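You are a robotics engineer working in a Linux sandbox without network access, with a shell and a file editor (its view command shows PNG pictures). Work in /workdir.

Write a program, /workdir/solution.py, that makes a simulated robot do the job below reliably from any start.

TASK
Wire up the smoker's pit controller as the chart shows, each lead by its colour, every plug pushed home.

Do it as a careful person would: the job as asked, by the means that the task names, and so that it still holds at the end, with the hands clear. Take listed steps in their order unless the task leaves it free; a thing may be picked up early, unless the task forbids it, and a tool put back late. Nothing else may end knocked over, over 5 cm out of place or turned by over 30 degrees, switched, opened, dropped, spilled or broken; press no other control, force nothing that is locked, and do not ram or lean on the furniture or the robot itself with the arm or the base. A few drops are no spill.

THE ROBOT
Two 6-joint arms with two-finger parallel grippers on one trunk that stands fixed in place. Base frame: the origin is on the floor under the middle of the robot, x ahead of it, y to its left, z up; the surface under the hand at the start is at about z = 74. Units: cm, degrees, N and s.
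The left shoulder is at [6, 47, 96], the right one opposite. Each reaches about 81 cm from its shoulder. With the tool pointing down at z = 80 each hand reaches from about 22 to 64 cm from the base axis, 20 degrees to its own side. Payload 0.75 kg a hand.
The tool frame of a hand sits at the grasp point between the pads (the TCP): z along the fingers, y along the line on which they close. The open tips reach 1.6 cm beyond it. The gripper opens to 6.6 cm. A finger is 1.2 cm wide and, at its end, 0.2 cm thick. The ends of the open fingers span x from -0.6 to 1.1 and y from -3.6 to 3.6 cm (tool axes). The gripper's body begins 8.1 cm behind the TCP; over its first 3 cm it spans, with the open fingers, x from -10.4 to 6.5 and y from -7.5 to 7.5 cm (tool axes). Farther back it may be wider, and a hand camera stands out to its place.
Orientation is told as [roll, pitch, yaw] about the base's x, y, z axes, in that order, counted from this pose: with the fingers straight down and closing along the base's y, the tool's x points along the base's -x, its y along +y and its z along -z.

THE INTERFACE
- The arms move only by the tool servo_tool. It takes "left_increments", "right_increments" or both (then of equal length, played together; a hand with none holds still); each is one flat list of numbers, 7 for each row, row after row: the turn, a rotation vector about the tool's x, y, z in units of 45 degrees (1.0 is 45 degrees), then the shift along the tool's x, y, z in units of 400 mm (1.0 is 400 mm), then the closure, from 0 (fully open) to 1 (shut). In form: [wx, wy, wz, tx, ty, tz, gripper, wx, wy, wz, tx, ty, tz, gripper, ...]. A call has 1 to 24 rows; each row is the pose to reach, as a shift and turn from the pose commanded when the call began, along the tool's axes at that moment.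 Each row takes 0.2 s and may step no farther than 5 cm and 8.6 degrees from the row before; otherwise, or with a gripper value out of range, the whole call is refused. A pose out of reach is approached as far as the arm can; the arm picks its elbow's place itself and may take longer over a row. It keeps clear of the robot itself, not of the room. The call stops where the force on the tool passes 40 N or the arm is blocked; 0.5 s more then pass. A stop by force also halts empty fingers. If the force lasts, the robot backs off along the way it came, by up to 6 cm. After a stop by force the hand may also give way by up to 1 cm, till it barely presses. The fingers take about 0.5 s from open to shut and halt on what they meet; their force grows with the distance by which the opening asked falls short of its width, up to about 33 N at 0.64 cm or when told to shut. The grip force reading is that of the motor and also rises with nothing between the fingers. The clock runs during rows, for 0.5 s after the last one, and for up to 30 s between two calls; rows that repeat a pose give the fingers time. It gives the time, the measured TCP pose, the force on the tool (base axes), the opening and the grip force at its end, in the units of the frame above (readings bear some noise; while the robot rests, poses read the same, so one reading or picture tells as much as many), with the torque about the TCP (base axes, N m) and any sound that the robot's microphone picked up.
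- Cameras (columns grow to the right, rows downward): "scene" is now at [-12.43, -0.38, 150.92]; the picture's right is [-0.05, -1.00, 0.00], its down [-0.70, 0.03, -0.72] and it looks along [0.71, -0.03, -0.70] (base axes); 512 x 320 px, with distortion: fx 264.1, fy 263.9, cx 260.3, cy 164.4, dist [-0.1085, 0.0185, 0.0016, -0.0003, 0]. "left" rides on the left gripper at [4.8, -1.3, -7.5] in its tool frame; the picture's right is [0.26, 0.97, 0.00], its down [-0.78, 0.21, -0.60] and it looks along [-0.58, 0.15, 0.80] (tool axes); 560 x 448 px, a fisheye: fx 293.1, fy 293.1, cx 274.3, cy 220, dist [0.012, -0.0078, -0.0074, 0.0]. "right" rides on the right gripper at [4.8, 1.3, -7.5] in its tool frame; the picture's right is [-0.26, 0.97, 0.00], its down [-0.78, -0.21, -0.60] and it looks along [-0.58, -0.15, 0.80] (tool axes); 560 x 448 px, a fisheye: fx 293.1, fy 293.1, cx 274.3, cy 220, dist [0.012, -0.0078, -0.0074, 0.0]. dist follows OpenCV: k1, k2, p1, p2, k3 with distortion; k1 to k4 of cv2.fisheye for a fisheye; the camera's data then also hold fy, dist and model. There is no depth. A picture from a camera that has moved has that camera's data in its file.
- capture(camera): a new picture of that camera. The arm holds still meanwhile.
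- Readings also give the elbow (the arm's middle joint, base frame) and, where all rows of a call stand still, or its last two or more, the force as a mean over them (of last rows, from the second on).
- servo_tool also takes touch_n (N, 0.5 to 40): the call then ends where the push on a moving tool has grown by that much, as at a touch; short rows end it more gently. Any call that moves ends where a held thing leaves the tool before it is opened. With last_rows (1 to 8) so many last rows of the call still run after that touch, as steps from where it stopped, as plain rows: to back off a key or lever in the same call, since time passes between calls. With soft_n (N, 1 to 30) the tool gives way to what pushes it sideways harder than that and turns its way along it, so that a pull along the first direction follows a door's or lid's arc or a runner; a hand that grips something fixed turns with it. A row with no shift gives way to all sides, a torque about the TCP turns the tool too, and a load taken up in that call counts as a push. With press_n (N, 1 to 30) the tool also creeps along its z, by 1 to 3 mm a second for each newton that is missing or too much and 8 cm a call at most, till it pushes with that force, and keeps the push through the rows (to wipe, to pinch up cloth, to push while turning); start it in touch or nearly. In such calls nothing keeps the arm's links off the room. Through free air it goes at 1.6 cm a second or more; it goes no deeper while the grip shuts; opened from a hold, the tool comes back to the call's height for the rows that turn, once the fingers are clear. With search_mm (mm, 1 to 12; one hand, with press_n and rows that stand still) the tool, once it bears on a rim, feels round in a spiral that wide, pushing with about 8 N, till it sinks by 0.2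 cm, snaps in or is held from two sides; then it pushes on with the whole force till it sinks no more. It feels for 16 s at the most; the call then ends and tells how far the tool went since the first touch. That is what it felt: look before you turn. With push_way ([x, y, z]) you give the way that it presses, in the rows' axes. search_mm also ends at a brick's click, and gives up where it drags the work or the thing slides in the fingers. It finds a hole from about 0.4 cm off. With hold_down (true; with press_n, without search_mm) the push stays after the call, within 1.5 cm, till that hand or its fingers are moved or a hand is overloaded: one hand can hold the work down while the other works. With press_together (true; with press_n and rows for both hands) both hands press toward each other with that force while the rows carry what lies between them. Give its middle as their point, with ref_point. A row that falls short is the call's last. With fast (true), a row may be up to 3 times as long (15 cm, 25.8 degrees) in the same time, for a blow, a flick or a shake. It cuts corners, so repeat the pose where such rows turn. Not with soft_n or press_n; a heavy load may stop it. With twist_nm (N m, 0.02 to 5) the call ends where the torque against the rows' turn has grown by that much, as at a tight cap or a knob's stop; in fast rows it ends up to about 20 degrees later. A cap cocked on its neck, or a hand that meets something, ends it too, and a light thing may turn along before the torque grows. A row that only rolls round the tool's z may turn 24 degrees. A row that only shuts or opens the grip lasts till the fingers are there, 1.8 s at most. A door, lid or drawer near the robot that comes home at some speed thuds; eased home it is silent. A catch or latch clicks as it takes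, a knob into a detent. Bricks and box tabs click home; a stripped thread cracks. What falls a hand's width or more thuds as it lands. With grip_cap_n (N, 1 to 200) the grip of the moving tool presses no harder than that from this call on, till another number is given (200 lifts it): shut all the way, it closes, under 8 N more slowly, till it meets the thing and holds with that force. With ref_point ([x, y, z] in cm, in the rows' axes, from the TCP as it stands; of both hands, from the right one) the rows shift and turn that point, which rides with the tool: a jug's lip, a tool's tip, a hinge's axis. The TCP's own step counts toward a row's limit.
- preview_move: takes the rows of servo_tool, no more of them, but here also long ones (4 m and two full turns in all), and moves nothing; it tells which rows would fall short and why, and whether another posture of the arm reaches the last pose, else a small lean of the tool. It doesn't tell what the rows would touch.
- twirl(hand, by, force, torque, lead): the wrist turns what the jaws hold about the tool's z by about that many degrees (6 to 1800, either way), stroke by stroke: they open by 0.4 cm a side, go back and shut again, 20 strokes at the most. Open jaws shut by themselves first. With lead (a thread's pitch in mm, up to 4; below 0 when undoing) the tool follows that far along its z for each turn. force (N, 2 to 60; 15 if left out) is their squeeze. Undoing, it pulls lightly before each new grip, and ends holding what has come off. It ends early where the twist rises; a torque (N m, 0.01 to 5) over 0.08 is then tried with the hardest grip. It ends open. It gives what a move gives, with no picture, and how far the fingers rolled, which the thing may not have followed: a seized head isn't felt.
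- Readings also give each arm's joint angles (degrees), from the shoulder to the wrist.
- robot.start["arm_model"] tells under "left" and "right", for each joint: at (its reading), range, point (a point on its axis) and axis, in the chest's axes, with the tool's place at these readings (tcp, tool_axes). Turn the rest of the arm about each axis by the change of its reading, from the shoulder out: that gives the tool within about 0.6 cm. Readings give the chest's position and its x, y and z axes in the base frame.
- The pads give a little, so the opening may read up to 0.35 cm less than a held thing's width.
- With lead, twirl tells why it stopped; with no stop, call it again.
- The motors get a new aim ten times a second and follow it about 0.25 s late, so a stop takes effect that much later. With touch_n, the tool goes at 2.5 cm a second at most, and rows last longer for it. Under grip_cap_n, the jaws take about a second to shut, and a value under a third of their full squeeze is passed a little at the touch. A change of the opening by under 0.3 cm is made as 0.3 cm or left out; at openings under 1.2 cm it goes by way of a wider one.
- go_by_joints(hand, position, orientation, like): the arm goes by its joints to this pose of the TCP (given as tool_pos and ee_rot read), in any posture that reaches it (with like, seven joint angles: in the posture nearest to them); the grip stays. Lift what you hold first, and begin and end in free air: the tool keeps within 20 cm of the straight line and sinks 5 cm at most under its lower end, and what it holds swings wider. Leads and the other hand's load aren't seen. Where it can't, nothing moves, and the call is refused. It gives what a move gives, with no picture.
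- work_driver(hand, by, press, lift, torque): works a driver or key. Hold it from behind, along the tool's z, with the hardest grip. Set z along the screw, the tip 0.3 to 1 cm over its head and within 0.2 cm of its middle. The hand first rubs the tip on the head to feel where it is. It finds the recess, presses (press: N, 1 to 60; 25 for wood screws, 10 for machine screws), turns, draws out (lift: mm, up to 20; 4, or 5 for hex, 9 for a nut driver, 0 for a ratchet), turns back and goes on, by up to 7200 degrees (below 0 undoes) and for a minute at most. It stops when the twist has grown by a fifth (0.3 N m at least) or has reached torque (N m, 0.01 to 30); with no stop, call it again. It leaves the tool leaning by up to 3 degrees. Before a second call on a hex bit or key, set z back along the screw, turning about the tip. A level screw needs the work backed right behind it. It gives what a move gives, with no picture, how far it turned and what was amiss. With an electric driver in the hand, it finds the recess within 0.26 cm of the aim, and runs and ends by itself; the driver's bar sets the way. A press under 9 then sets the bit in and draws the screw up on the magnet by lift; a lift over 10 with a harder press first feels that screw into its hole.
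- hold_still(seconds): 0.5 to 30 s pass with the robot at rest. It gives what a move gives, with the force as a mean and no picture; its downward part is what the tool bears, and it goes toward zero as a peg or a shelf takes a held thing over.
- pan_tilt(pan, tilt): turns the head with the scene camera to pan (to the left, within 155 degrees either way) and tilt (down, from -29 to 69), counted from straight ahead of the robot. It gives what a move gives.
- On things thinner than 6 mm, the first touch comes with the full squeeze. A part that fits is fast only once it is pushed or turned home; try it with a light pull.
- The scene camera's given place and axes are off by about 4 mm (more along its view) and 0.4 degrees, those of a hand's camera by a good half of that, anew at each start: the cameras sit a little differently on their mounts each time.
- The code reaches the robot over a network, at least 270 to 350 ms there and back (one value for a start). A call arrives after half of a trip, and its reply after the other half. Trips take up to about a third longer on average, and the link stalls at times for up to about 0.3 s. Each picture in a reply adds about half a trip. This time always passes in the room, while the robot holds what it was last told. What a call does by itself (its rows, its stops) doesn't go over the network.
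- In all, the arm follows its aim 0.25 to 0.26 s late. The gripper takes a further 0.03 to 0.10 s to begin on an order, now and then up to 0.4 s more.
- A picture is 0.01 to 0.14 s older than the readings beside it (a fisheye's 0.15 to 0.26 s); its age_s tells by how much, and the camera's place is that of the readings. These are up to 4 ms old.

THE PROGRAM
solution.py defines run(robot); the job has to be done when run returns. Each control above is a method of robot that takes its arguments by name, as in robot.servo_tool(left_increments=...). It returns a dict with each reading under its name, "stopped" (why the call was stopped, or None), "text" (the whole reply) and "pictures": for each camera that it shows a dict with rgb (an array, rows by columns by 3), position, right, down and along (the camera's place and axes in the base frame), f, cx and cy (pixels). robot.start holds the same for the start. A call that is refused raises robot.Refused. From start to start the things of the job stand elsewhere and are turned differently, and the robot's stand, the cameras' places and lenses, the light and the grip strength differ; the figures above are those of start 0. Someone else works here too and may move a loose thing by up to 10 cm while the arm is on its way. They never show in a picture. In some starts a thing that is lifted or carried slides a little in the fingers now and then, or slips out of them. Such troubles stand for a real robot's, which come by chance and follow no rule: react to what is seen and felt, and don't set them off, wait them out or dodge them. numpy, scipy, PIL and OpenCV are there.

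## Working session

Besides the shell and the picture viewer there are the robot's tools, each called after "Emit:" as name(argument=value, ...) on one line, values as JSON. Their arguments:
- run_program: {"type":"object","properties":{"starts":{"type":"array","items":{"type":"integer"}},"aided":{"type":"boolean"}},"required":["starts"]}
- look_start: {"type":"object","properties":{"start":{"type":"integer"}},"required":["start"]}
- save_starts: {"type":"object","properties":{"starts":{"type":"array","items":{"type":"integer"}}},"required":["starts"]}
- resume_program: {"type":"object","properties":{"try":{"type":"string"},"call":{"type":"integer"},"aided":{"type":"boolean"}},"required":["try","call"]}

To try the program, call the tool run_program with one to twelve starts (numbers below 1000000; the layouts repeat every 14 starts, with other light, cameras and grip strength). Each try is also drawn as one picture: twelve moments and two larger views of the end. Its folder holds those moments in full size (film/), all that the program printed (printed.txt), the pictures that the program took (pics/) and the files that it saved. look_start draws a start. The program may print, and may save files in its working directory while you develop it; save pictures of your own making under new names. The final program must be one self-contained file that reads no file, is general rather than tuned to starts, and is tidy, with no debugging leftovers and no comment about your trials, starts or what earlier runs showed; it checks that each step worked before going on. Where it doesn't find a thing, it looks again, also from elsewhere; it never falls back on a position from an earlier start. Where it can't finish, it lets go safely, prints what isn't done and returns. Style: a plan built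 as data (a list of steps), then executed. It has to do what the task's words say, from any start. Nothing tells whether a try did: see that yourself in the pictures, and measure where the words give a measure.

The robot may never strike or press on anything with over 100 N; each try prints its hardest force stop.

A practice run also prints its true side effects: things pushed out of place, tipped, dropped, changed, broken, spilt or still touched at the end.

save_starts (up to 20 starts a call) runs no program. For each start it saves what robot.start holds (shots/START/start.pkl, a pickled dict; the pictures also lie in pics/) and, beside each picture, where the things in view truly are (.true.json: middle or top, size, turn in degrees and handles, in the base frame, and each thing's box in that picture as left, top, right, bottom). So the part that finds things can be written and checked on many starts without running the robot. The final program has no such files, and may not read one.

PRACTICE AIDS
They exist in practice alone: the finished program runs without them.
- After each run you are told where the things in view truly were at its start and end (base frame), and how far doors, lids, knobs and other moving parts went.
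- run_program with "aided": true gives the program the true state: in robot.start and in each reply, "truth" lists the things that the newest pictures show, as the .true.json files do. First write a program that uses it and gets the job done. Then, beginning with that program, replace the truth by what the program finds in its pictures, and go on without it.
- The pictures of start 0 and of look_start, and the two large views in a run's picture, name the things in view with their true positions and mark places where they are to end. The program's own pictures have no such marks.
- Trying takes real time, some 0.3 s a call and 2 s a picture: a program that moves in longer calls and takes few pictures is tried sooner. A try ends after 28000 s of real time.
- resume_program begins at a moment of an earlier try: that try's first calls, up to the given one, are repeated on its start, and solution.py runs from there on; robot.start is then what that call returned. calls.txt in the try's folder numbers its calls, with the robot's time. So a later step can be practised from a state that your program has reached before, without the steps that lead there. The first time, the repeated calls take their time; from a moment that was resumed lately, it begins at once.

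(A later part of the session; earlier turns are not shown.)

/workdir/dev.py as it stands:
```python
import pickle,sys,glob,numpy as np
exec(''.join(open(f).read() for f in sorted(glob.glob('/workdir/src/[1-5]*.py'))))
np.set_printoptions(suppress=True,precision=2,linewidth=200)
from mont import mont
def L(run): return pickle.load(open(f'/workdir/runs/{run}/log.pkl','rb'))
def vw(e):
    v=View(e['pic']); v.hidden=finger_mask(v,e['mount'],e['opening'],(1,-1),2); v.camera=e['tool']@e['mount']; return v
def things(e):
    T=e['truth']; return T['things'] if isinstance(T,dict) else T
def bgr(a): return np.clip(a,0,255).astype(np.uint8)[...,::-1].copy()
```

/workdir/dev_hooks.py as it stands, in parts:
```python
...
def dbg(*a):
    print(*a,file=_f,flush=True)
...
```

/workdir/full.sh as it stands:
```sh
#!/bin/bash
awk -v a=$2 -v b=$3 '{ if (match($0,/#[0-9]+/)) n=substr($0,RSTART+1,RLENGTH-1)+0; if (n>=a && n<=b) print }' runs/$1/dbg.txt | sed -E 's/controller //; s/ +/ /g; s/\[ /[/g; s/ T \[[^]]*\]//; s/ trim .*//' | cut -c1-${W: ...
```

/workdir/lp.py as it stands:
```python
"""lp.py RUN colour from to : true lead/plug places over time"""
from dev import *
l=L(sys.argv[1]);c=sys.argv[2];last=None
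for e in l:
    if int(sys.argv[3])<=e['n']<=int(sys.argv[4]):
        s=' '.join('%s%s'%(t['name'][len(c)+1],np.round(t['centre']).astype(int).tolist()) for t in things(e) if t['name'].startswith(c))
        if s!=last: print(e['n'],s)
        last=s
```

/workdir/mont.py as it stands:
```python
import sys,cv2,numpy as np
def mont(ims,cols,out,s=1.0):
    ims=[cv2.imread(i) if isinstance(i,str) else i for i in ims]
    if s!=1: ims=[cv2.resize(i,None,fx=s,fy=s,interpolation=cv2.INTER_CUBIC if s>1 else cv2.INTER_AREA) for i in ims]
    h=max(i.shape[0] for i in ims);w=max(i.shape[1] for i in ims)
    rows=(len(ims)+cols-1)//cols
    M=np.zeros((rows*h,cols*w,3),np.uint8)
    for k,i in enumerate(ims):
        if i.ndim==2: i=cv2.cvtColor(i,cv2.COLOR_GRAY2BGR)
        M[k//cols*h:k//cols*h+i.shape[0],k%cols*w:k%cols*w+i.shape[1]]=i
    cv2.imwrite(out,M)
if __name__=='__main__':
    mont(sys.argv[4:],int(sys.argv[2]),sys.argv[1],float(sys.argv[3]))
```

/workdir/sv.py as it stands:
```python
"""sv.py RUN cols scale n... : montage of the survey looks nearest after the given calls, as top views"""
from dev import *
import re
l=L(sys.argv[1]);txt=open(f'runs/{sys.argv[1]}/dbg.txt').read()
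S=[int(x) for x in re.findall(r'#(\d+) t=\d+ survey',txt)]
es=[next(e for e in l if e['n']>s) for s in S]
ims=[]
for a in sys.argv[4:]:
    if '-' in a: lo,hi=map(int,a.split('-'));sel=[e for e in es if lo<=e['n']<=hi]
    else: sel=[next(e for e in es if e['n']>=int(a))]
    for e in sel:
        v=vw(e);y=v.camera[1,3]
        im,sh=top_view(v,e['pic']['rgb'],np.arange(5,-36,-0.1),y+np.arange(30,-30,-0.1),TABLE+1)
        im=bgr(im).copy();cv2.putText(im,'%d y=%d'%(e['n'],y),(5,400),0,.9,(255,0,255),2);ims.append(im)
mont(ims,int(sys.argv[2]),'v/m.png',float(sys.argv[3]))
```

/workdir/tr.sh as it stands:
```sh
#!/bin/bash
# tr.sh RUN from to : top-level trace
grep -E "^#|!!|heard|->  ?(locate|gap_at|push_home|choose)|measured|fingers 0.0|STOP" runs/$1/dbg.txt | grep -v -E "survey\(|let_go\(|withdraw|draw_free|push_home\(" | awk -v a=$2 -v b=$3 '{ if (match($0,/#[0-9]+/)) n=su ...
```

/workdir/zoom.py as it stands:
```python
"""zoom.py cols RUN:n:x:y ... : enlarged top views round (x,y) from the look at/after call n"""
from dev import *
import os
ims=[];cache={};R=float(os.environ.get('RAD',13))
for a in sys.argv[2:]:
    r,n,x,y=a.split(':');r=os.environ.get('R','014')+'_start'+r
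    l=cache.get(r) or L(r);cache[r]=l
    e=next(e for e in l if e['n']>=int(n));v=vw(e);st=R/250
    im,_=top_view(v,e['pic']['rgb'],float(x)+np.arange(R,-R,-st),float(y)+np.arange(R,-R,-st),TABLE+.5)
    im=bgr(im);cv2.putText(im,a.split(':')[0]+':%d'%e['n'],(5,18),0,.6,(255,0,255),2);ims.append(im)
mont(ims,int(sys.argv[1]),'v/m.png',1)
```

View /workdir/v/m.png

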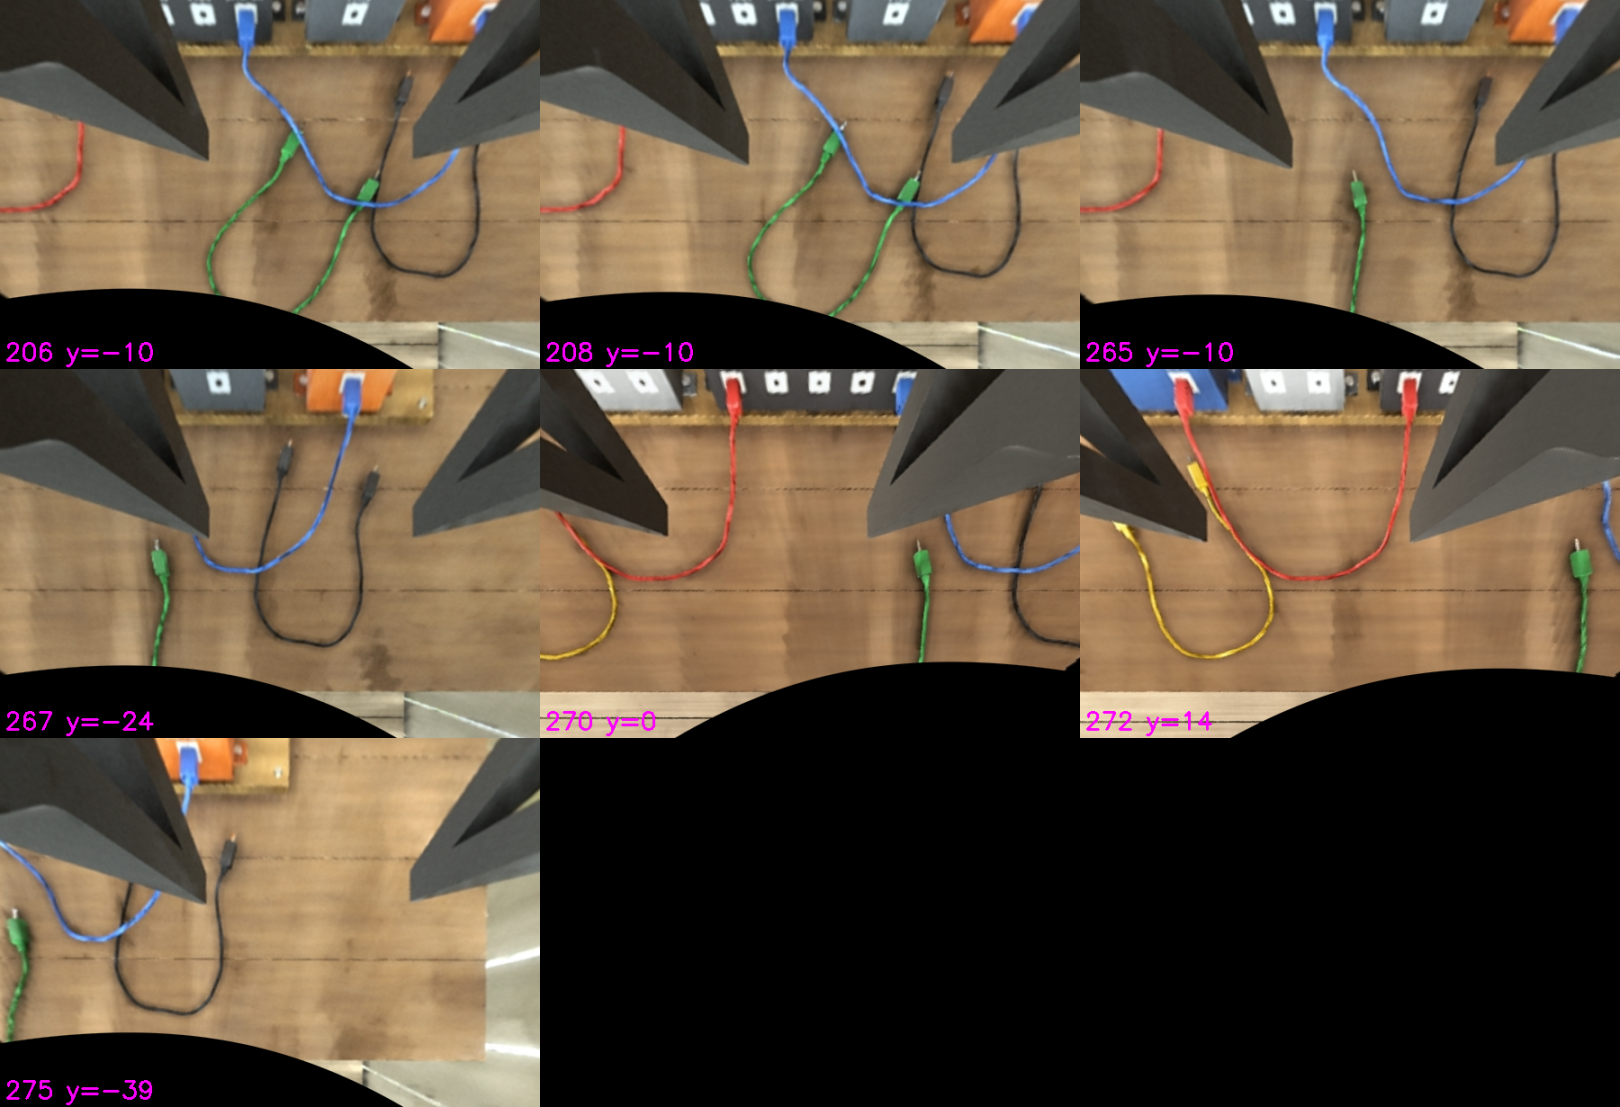

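```bash
cd /workdir && cat > an22.py <<'EOF'
from dev import *
for d in sorted(glob.glob('runs/01[%s]*'%sys.argv[1])):
    l=L(d[5:]);ev={}
    for e in l:
        for t in things(e):
            c=t['centre']
            if t['name'].endswith('plug') and (c[0]<29.5 or c[2]<74): ev.setdefault(t['name'],[]).append((e['n'],np.round(c).astype(int).tolist()))
            if t['name'].endswith('lead') and c[2]<73.9: ev.setdefault(t['name'],[]).append((e['n'],np.round(c).astype(int).tolist()))
    if ev: print(d[5:],'; '.join('%s #%d-%d %s'%(k,v[0][0],v[-1][0],min(v,key=lambda p:p[1][2]+p[1][0])[1]) for k,v in ev.items()))
EOF
python3 an22.py 345
```

```text
013_start33 blue plug #633-966 [29, -10, 75]
014_start33 red plug #259-267 [29, 22, 75]
015_start42 green lead #258-801 [28, 9, 3]; green plug #258-801 [18, 2, 5]
015_start44 yellow plug #363-388 [28, 16, 75]
015_start48 green plug #266-300 [27, 19, 75]
015_start54 red plug #410-437 [29, -1, 75]
015_start56 blue plug #86-194 [25, -10, 75]
015_start70 blue plug #85-138 [26, -12, 75]; green plug #283-310 [29, 4, 75]
```

```bash
cd /workdir && cat > an23.py <<'EOF'
import re,glob,sys
for d in sorted(glob.glob('runs/01[%s]*'%sys.argv[1])):
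    seated=set();out=[]
    for l in open(d+'/dbg.txt'):
        m=re.match(r'#(\d+) t=\d+ pick\((\w+), (\w+), \[([^\]]*)\] \[([^\]]*)\]',l)
        if m: col=m[3];P=[round(float(x)) for x in m[4].split()[:2]]+[round(float(m[5].split()[2]))];hand=m[2]
        if '-> push_home True' in l: seated.add(col)
        m=re.match(r'#(\d+) t=\d+ lay_down\(.*?\[([^\]]*)\] \[([^\]]*)\]',l)
        if m and col not in seated: out.append('%s%s%s>%s'%(col[:3],hand[0].upper(),P,[round(float(x)) for x in m[2].split()[:2]]+[round(float(m[3].split()[2]))]))
    print(d[5:].replace('_start',':'),' '.join(out).replace(', ',','))
EOF
python3 an23.py 45
```

```text
014:28 redR[-8,-2,75]>[-14,-1,40] blaL[-11,10,78]>[-16,23,40]
014:29 greR[-15,-12,21]>[-16,6,40]
014:30 bluR[-9,-2,16]>[-9,-2,16] greR[-10,-11,8]>[-14,5,40] yelL[-5,28,20]>[-13,34,20]
014:31 greR[-10,-13,38]>[-18,2,40] yelL[-13,27,26]>[-16,32,20] yelL[-5,9,-49]>[-10,26,0] blaR[-13,-28,19]>[-14,-32,-40] blaR[-13,-30,-15]>[-16,-32,-40]
014:32 redR[-9,-2,71]>[-16,-1,20] redL[-17,1,68]>[-14,5,40] greR[-5,-9,-3]>[-16,4,40]
014:33 redR[-22,9,111]>[-16,8,40] greR[-4,-11,3]>[-16,-2,40]
014:34 bluR[-7,-4,16]>[-7,-4,16] greR[-12,-11,60]>[-18,6,40]
014:35 greR[-18,-23,-34]>[-16,0,40] greL[-17,0,63]>[-18,4,40] blaR[-14,-28,-37]>[-12,-24,-40]
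014:36 redR[-17,8,104]>[-13,10,40] greR[-9,-13,-20]>[-18,6,40] yelL[-10,33,-28]>[-20,-2,-40]
014:37 greR[-15,-12,21]>[-16,2,40]
014:39 yelL[-15,26,31]>[-19,30,20]
014:41 greR[-10,-13,28]>[-16,4,40] blaR[-12,-8,-90]>[-16,-6,40]
015:42 greL[-11,-13,-30]>[-16,-12,0] greR[-16,-12,12]>[-18,-7,20] greL[-18,-7,22]>[-18,-2,40]
015:44 greR[-10,-11,9]>[-16,5,40]
015:45 greR[-7,-12,66]>[-16,2,40] yelL[-13,27,27]>[-16,32,20]
015:46 greR[-6,-13,-21]>[-16,4,40]
015:47 greL[-12,-9,12]>[-16,-1,40]
015:48 greR[-14,-10,41]>[-16,6,40] yelL[-16,34,-14]>[-18,6,-20] yelL[-17,6,-37]>[-14,-1,-40]
015:51 greR[-15,-12,23]>[-16,2,40]
015:52 greR[-7,-8,2]>[-16,8,40]
015:54 greR[-11,-15,-17]>[-16,4,40]
015:56 
015:65 greR[-15,-12,28]>[-16,2,40]
015:70 greL[-11,-13,-26]>[-16,-1,40] greL[-16,0,59]>[-16,5,40] greL[-17,5,52]>[-16,0,40] greL[-15,0,-171]>[-14,-6,20]
```

```bash
cd /workdir && W=150 ./tr.sh 015_start45 378 400; W=150 ./tr.sh 015_start54 387 412;  W=150 ./tr.sh 015_start65 455 505; R=015 RAD=20 python3 zoom.py 3 45:380:-14:22 45:400:-10:10 45:412:-14:15 54:389:-14:22 54:408:-10:10 54:431:-14:15
```

```text
#378 t=806 plug_in(yellow, PIT)
#378 t=806 gap_at(yellow, PIT)
#378 t=806 locate(yellow, PIT, [])
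 -> locate [-12.6 26.5] [24.]
 -> choose [left [-13.05 26.3 -2.29] [-180. 30. -156.] hold0.0 None]
#382 t=813 examine(left, yellow, [-12.6 26.5] [24.], [-13.05 26.3 -2.29] [-180. 30. -156.])
 measured yellow 110/127 [-12.66 26.52] [27.] true [41.7, 26.6, 74.6] 27 tilt 0 mine [41.2, 26.8, 74.4]
 -> choose [left [-13.1 26.3 -2.29] [-180. 30. -153.] hold0.0 None]
#386 t=821 pick(left, yellow, [-12.66 26.52] [27.], [-13.1 26.3 -2.29] [-180. 30. -153.], hold0.0)
 #394 fingers 0.0 -> 1.19 q [ 42. 31. 117. -50. 35. 116.]
 #396 ['heard: pop']
#398 t=847 insert(left:yellow:PIT)
 !! watch_plug: the yellow plug has slid in the fingers
 !! insert: the yellow plug has slid in the fingers
#387 t=780 plug_in(yellow, PIT)
#387 t=780 gap_at(yellow, PIT)
#387 t=780 locate(yellow, PIT, [])
 -> locate [-7.95 27.51] [-12.]
 -> choose [left [-8.55 27.64 -2.3 ] [-180. 34. 168.] hold0.0 None]
#391 t=786 examine(left, yellow, [-7.95 27.51] [-12.], [-8.55 27.64 -2.3 ] [-180. 34. 168.])
 measured yellow 125/125 [-8.03 27.53] [-11.2] true [46.2, 27.4, 74.6] -11 tilt 0 mine [47.0, 27.0, 74.3]
 -> choose [left [-8.64 27.65 -2.3 ] [180. 34. 168.8] hold0.0 None]
#395 t=793 pick(left, yellow, [-8.03 27.53] [-11.2], [-8.64 27.65 -2.3 ] [180. 34. 168.8], hold0.0)
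 #403 fingers 0.0 -> 1.20 q [ 31. 30. 121. -112. 15. 130.]
 #405 ['heard: pop']
#407 t=819 insert(left:yellow:PIT)
#455 t=927 plug_in(black, blower FAN)
#455 t=927 gap_at(black, blower FAN)
#455 t=927 locate(black, blower FAN, [])
 -> locate [ -9. -29.95] [144.]
 -> choose [right [ -8.92 -30.01 -2.3 ] [180. 18. -36.] hold0.0 None]
#468 t=956 examine(right, black, [ -9. -29.95] [144.], [ -8.92 -30.01 -2.3 ] [180. 18. -36.])
 measured black 77/131 [ -8.02 -30.86] [-50.9] true [45.9, -30.9, 74.6] -51 tilt 0 mine [45.6, -30.5, 74.5]
 -> choose [right [ -8.33 -30.48 -2.29] [180. 30. 129.1] hold0.0 None]
#474 t=970 pick(right, black, [ -8.02 -30.86] [-50.9], [ -8.33 -30.48 -2.29] [180. 30. 129.1], hold0.0)
 #487 fingers 0.0 -> 1.39 q [ 38. 36. 105. -48. 46. 116.]
#489 t=1008 locate(black, blower FAN, [])
 -> locate [ -8.25 -31.15] [-60.]
 -> choose [right [ -8.23 -31.19 -1.93] [180. 26. 120.] hold0.4 [-16. -32.5] [-40.]]
#491 t=1012 examine(right, black, [ -8.25 -31.15] [-60.], [ -8.23 -31.19 -1.93] [180. 26. 120.])
 measured black 61/119 [ -8.07 -30.9] [-52.5] true [45.8, -30.9, 74.6] -52 tilt 0 mine [45.5, -30.5, 74.5]
 -> choose [right [ -8.05 -30.93 -1.93] [-180. 26. 127.5] hold0.4 [-16. -32.5] [-40.]]
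#495 t=1021 pick(right, black, [ -8.07 -30.9] [-52.5], [ -8.05 -30.93 -1.93] [-180. 26. 127.5], hold0.4)
 #505 fingers 0.0 -> 0.20 q [ 35. 35. 105. -42. 44. 110.]
```

View /workdir/v/m.png

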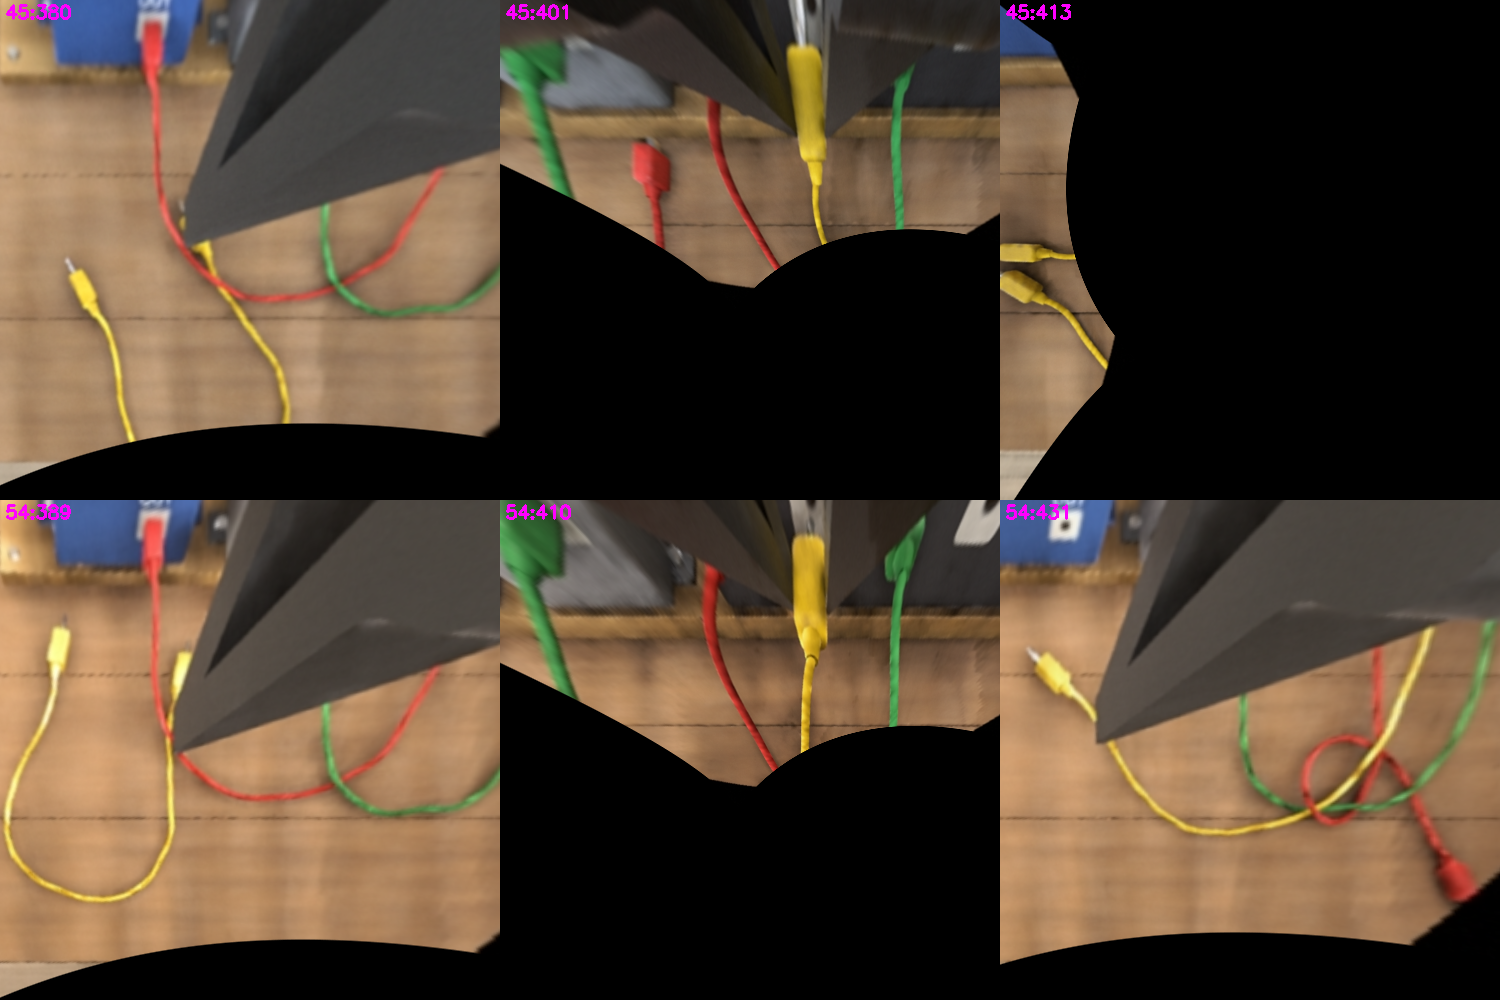

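```bash
cd /workdir && W=170 ./full.sh 015_start70 243 256 | grep -v " fit "; W=170 ./full.sh 015_start47 256 268| grep -v " fit "; W=150 ./tr.sh 015_start70 256 365; python3 lp.py 015_start56 black 375 470; python3 sv.py 015_start56 3 0.8 416-432
```

```text
 #243 creep err [-0.01 0.01 -0.06] F [-6.7 16. 4.2]
 #244 fingers 2.4 -> 2.40 F [-1.7 2.5 0.7] q [63. 61. 55. -39. 40. 61.]
 #245 creep err [0.03 -0.16 0.12] F [2.7 -6. 2.4]
 #246 creep err [0.02 -0.02 0.24] F [-1.5 3.2 4.6]
 #247 creep err [0.03 -0. 0.12] F [-2.7 4.9 4.9]
 #248 creep err [-0.01 0.09 -0.2 ] F [-5.8 13.6 5. ]
 #249 fingers 0.0 -> 1.21 F [-7.5 16. 4.7] q [63. 62. 55. -40. 39. 62.]
 contact ('green', 'blue', 1.25) 6.5
#250 t=526 tow(left:green:hub MEAT)
 #252 ['stopped in row 2 (left hand): the force on the tool passed its limit at 40 N (the readings are from after the stop); the commanded pose is now the measured one']
 !! tow: the left arm was stopped: stopped in row 2 (left hand): the force on the tool passed its limit at 40 N (the readings are from after the stop); the commanded pose
#252 t=530 put_away(left:green:hub MEAT)
#252 t=530 lay_down(left:green:hub MEAT, [-16. -1. -3.85] [0. 0. 40.], [-0.79 -0. 1.33] [180. 38. 180.])
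 #255 creep err [0.24 -0.47 0.89] F [-5.9 7.1 11.2]
#255 t=541 let_go(left:green:hub MEAT)
 #256 fingers 2.4 -> 2.40 F [3.2 -7.6 -0.2] q [67. 61. 54. -39. 80. 118.]
 #256 creep err [0.08 0.07 -0.07] F [-8.9 18.4 5.1]
 #257 fingers 2.4 -> 2.40 F [3.1 -5.9 1.8] q [66. 67. 42. -41. 67. 97.]
 #258 creep err [0.13 0.18 -0.01] F [-6.8 14.5 4.7]
 #259 creep err [0.15 0.12 0.04] F [-8.1 21. 5.2]
 #260 fingers 0.0 -> 1.20 F [-9.6 21.1 4.6] q [66. 69. 41. -41. 67. 97.]
 contact ('green', 'blue', 1.25) 5.9375
#261 t=542 tow(left:green:hub MEAT)
 #263 ['stopped in row 5 (left hand): the force on the tool passed its limit at 40 N (the readings are from after the stop); the commanded pose is now the measured one']
 !! tow: the left arm was stopped: stopped in row 5 (left hand): the force on the tool passed its limit at 40 N (the readings are from after the stop); the commanded pose
#263 t=546 put_away(left:green:hub MEAT)
#263 t=546 lay_down(left:green:hub MEAT, [-16. -1. -3.85] [0. 0. 40.], [-0.71 -0. 1.53] [180. 42.2 180. ])
 #266 creep err [0.07 -0.1 0.25] F [-7.9 17.3 4.5]
#266 t=555 let_go(left:green:hub MEAT)
 #267 fingers 2.4 -> 2.40 F [-7.9 16.5 4.6] q [67. 61. 56. -36. 79. 123.]
#268 t=559 gap_at(green, hub MEAT)
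#268 t=559 locate(green, hub MEAT, [])
#268 t=559 survey(right, -7)
#257 t=545 gap_at(green, hub MEAT)
#257 t=545 locate(green, hub MEAT, [])
 -> locate [-15.75 0.55] [60.]
 -> choose [left [-15.86 0.35 -2.29] [-180. 22. -120.] hold0.0 None]
#261 t=557 examine(left, green, [-15.75 0.55] [60.], [-15.86 0.35 -2.29] [-180. 22. -120.])
 measured green 111/144 [-15.86 0.5 -3.63] [43.6 -4. 58.8] true [38.3, 5.7, 75.0] 55 tilt -3 mine [38.2, 5.1, 74.9]
 -> choose [left [-16.05 0.2 -2.06] [-180. 26. -121.2] hold0.0 [-16. 5.] [40.]]
#266 t=570 pick(left, green, [-15.86 0.5 -3.63] [18. -4. 58.8], [-16.05 0.2 -2.06] [-180. 26. -121.2], hold0.0)
 #275 fingers 0.0 -> 1.69 q [ 61. 60. 53. -24. 83. 123.]
#276 t=589 lay_down(left:green:hub MEAT, [-16. 5.] [40.], [-0.36 0. 1.79] [-180. 26. -180.])
 -> choose [left [-16.37 4.69 -2.29] [-180. 30. -140.] hold0.0 None]
#281 t=603 examine(left, green, [-16. 5.] [40.], [-16.37 4.69 -2.29] [-180. 30. -140.])
 measured green 140/156 [-16.91 5.07 -2.93] [ 22.5 -27.3 52.3] true [37.3, 10.2, 75.8] 0 tilt -28 mine [37.2, 9.7, 75.6]
 -> choose [left [-17.13 4.78 -1.36] [-180. 26. -127.7] hold0.0 [-16. 0.5] [40.]]
#285 t=608 pick(left, green, [-16.91 5.07 -2.93] [ 18. -27.3 52.3], [-17.13 4.78 -1.36] [-180. 26. -127.7], hold0.0)
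 #296 fingers 0.0 -> 1.21 q [ 60. 48. 75. -27. 70. 123.]
#297 t=630 lay_down(left:green:hub MEAT, [-16. 0.5] [40.], [-0.36 0. 2.49] [180. 26. 180.])
 -> choose [left [-16.37 0.19 -2.29] [-180. 30. -140.] hold0.0 None]
#302 t=645 examine(left, green, [-16. 0.5] [40.], [-16.37 0.19 -2.29] [-180. 30. -140.])
 measured green 78/122 [-14.84 -0.28 -3.57] [ -41.6 3.8 -171. ] true [39.4, 4.7, 75.1] 2 tilt -6 mine [39.2, 4.3, 75.0]
 -> choose [left [-14.87 -0.29 -2.05] [180. 14. 9.] hold0.0 [-14.5 -5.5] [20.]]
#306 t=649 pick(left, green, [-14.84 -0.28 -3.57] [ -18. 3.8 -171. ], [-14.87 -0.29 -2.05] [180. 14. 9.], hold0.0)
 #316 fingers 0.0 -> 1.21 q [ 48. 58. 53. 10. 77. -127.]
#317 t=678 lay_down(left:green:hub MEAT, [-14.5 -5.5] [20.], [0.03 0. 1.8 ] [-180. 14. -180.])
 -> choose [left [-14.96 -5.67 -2.29] [-180. 30. -160.] hold0.0 None]
#324 t=700 examine(left, green, [-14.5 -5.5] [20.], [-14.96 -5.67 -2.29] [-180. 30. -160.])
 measured green 121/143 [-14.67 -4.83 -3.27] [ 9.9 27.1 -62.3] true [39.4, -0.1, 75.2] 177 tilt 26 mine [39.4, -0.2, 75.3]
 -> choose [left [-14.9 -4.97 -1.59] [171.1 10.4 111.5] hold0.0 None]
#328 t=705 pick(left, green, [-14.67 -4.83 -3.27] [ 9.9 27.1 -62.3], [-14.9 -4.97 -1.59] [171.1 10.4 111.5], hold0.0)
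 #340 fingers 0.0 -> 1.21 q [57. 51. 67. -9. 50. -9.]
#344 t=743 insert(left:green:hub MEAT)
 #360 ['heard: snap']
 -> push_home True
#363 t=783 gap_at(green, hub MEAT)
 -> gap_at -0.02
#365 t=784 plug_in(green, MEAT)
#365 t=784 gap_at(green, MEAT)
#365 t=784 locate(green, MEAT, [])
 -> locate [-19.8 13.12] [156.]
 -> choose [left [-19.71 13.08 -2.3 ] [180. 18. -24.] hold0.0 None]
376 l[36, -23, 74] p[49, -21, 75]
379 l[36, -23, 74] p[49, -21, 75] p[46, -30, 75]
400 l[37, -10, 75] p[49, 1, 79]
403 l[38, -10, 75] p[50, 1, 78]
416 l[39, -10, 75] p[53, 1, 78] p[46, -26, 75]
418 l[39, -10, 75] p[46, -26, 75]
420 l[39, -10, 75] p[53, 1, 78]
422 l[39, -10, 75]
425 l[39, -10, 75] p[53, 1, 78] p[46, -26, 75]
427 l[39, -10, 75] p[46, -26, 75]
429 l[39, -10, 75]
432 l[39, -10, 75] p[46, -26, 75]
434 l[39, -10, 75] p[53, 1, 78]
450 l[39, -10, 75] p[46, -26, 75]
452 l[39, -10, 75]
454 l[39, -10, 75] p[53, 1, 78]
457 l[39, -10, 75] p[53, 1, 78] p[46, -26, 75]
461 l[39, -10, 75] p[53, 1, 78]
464 l[39, -10, 75] p[53, 1, 78] p[46, -26, 75]
```

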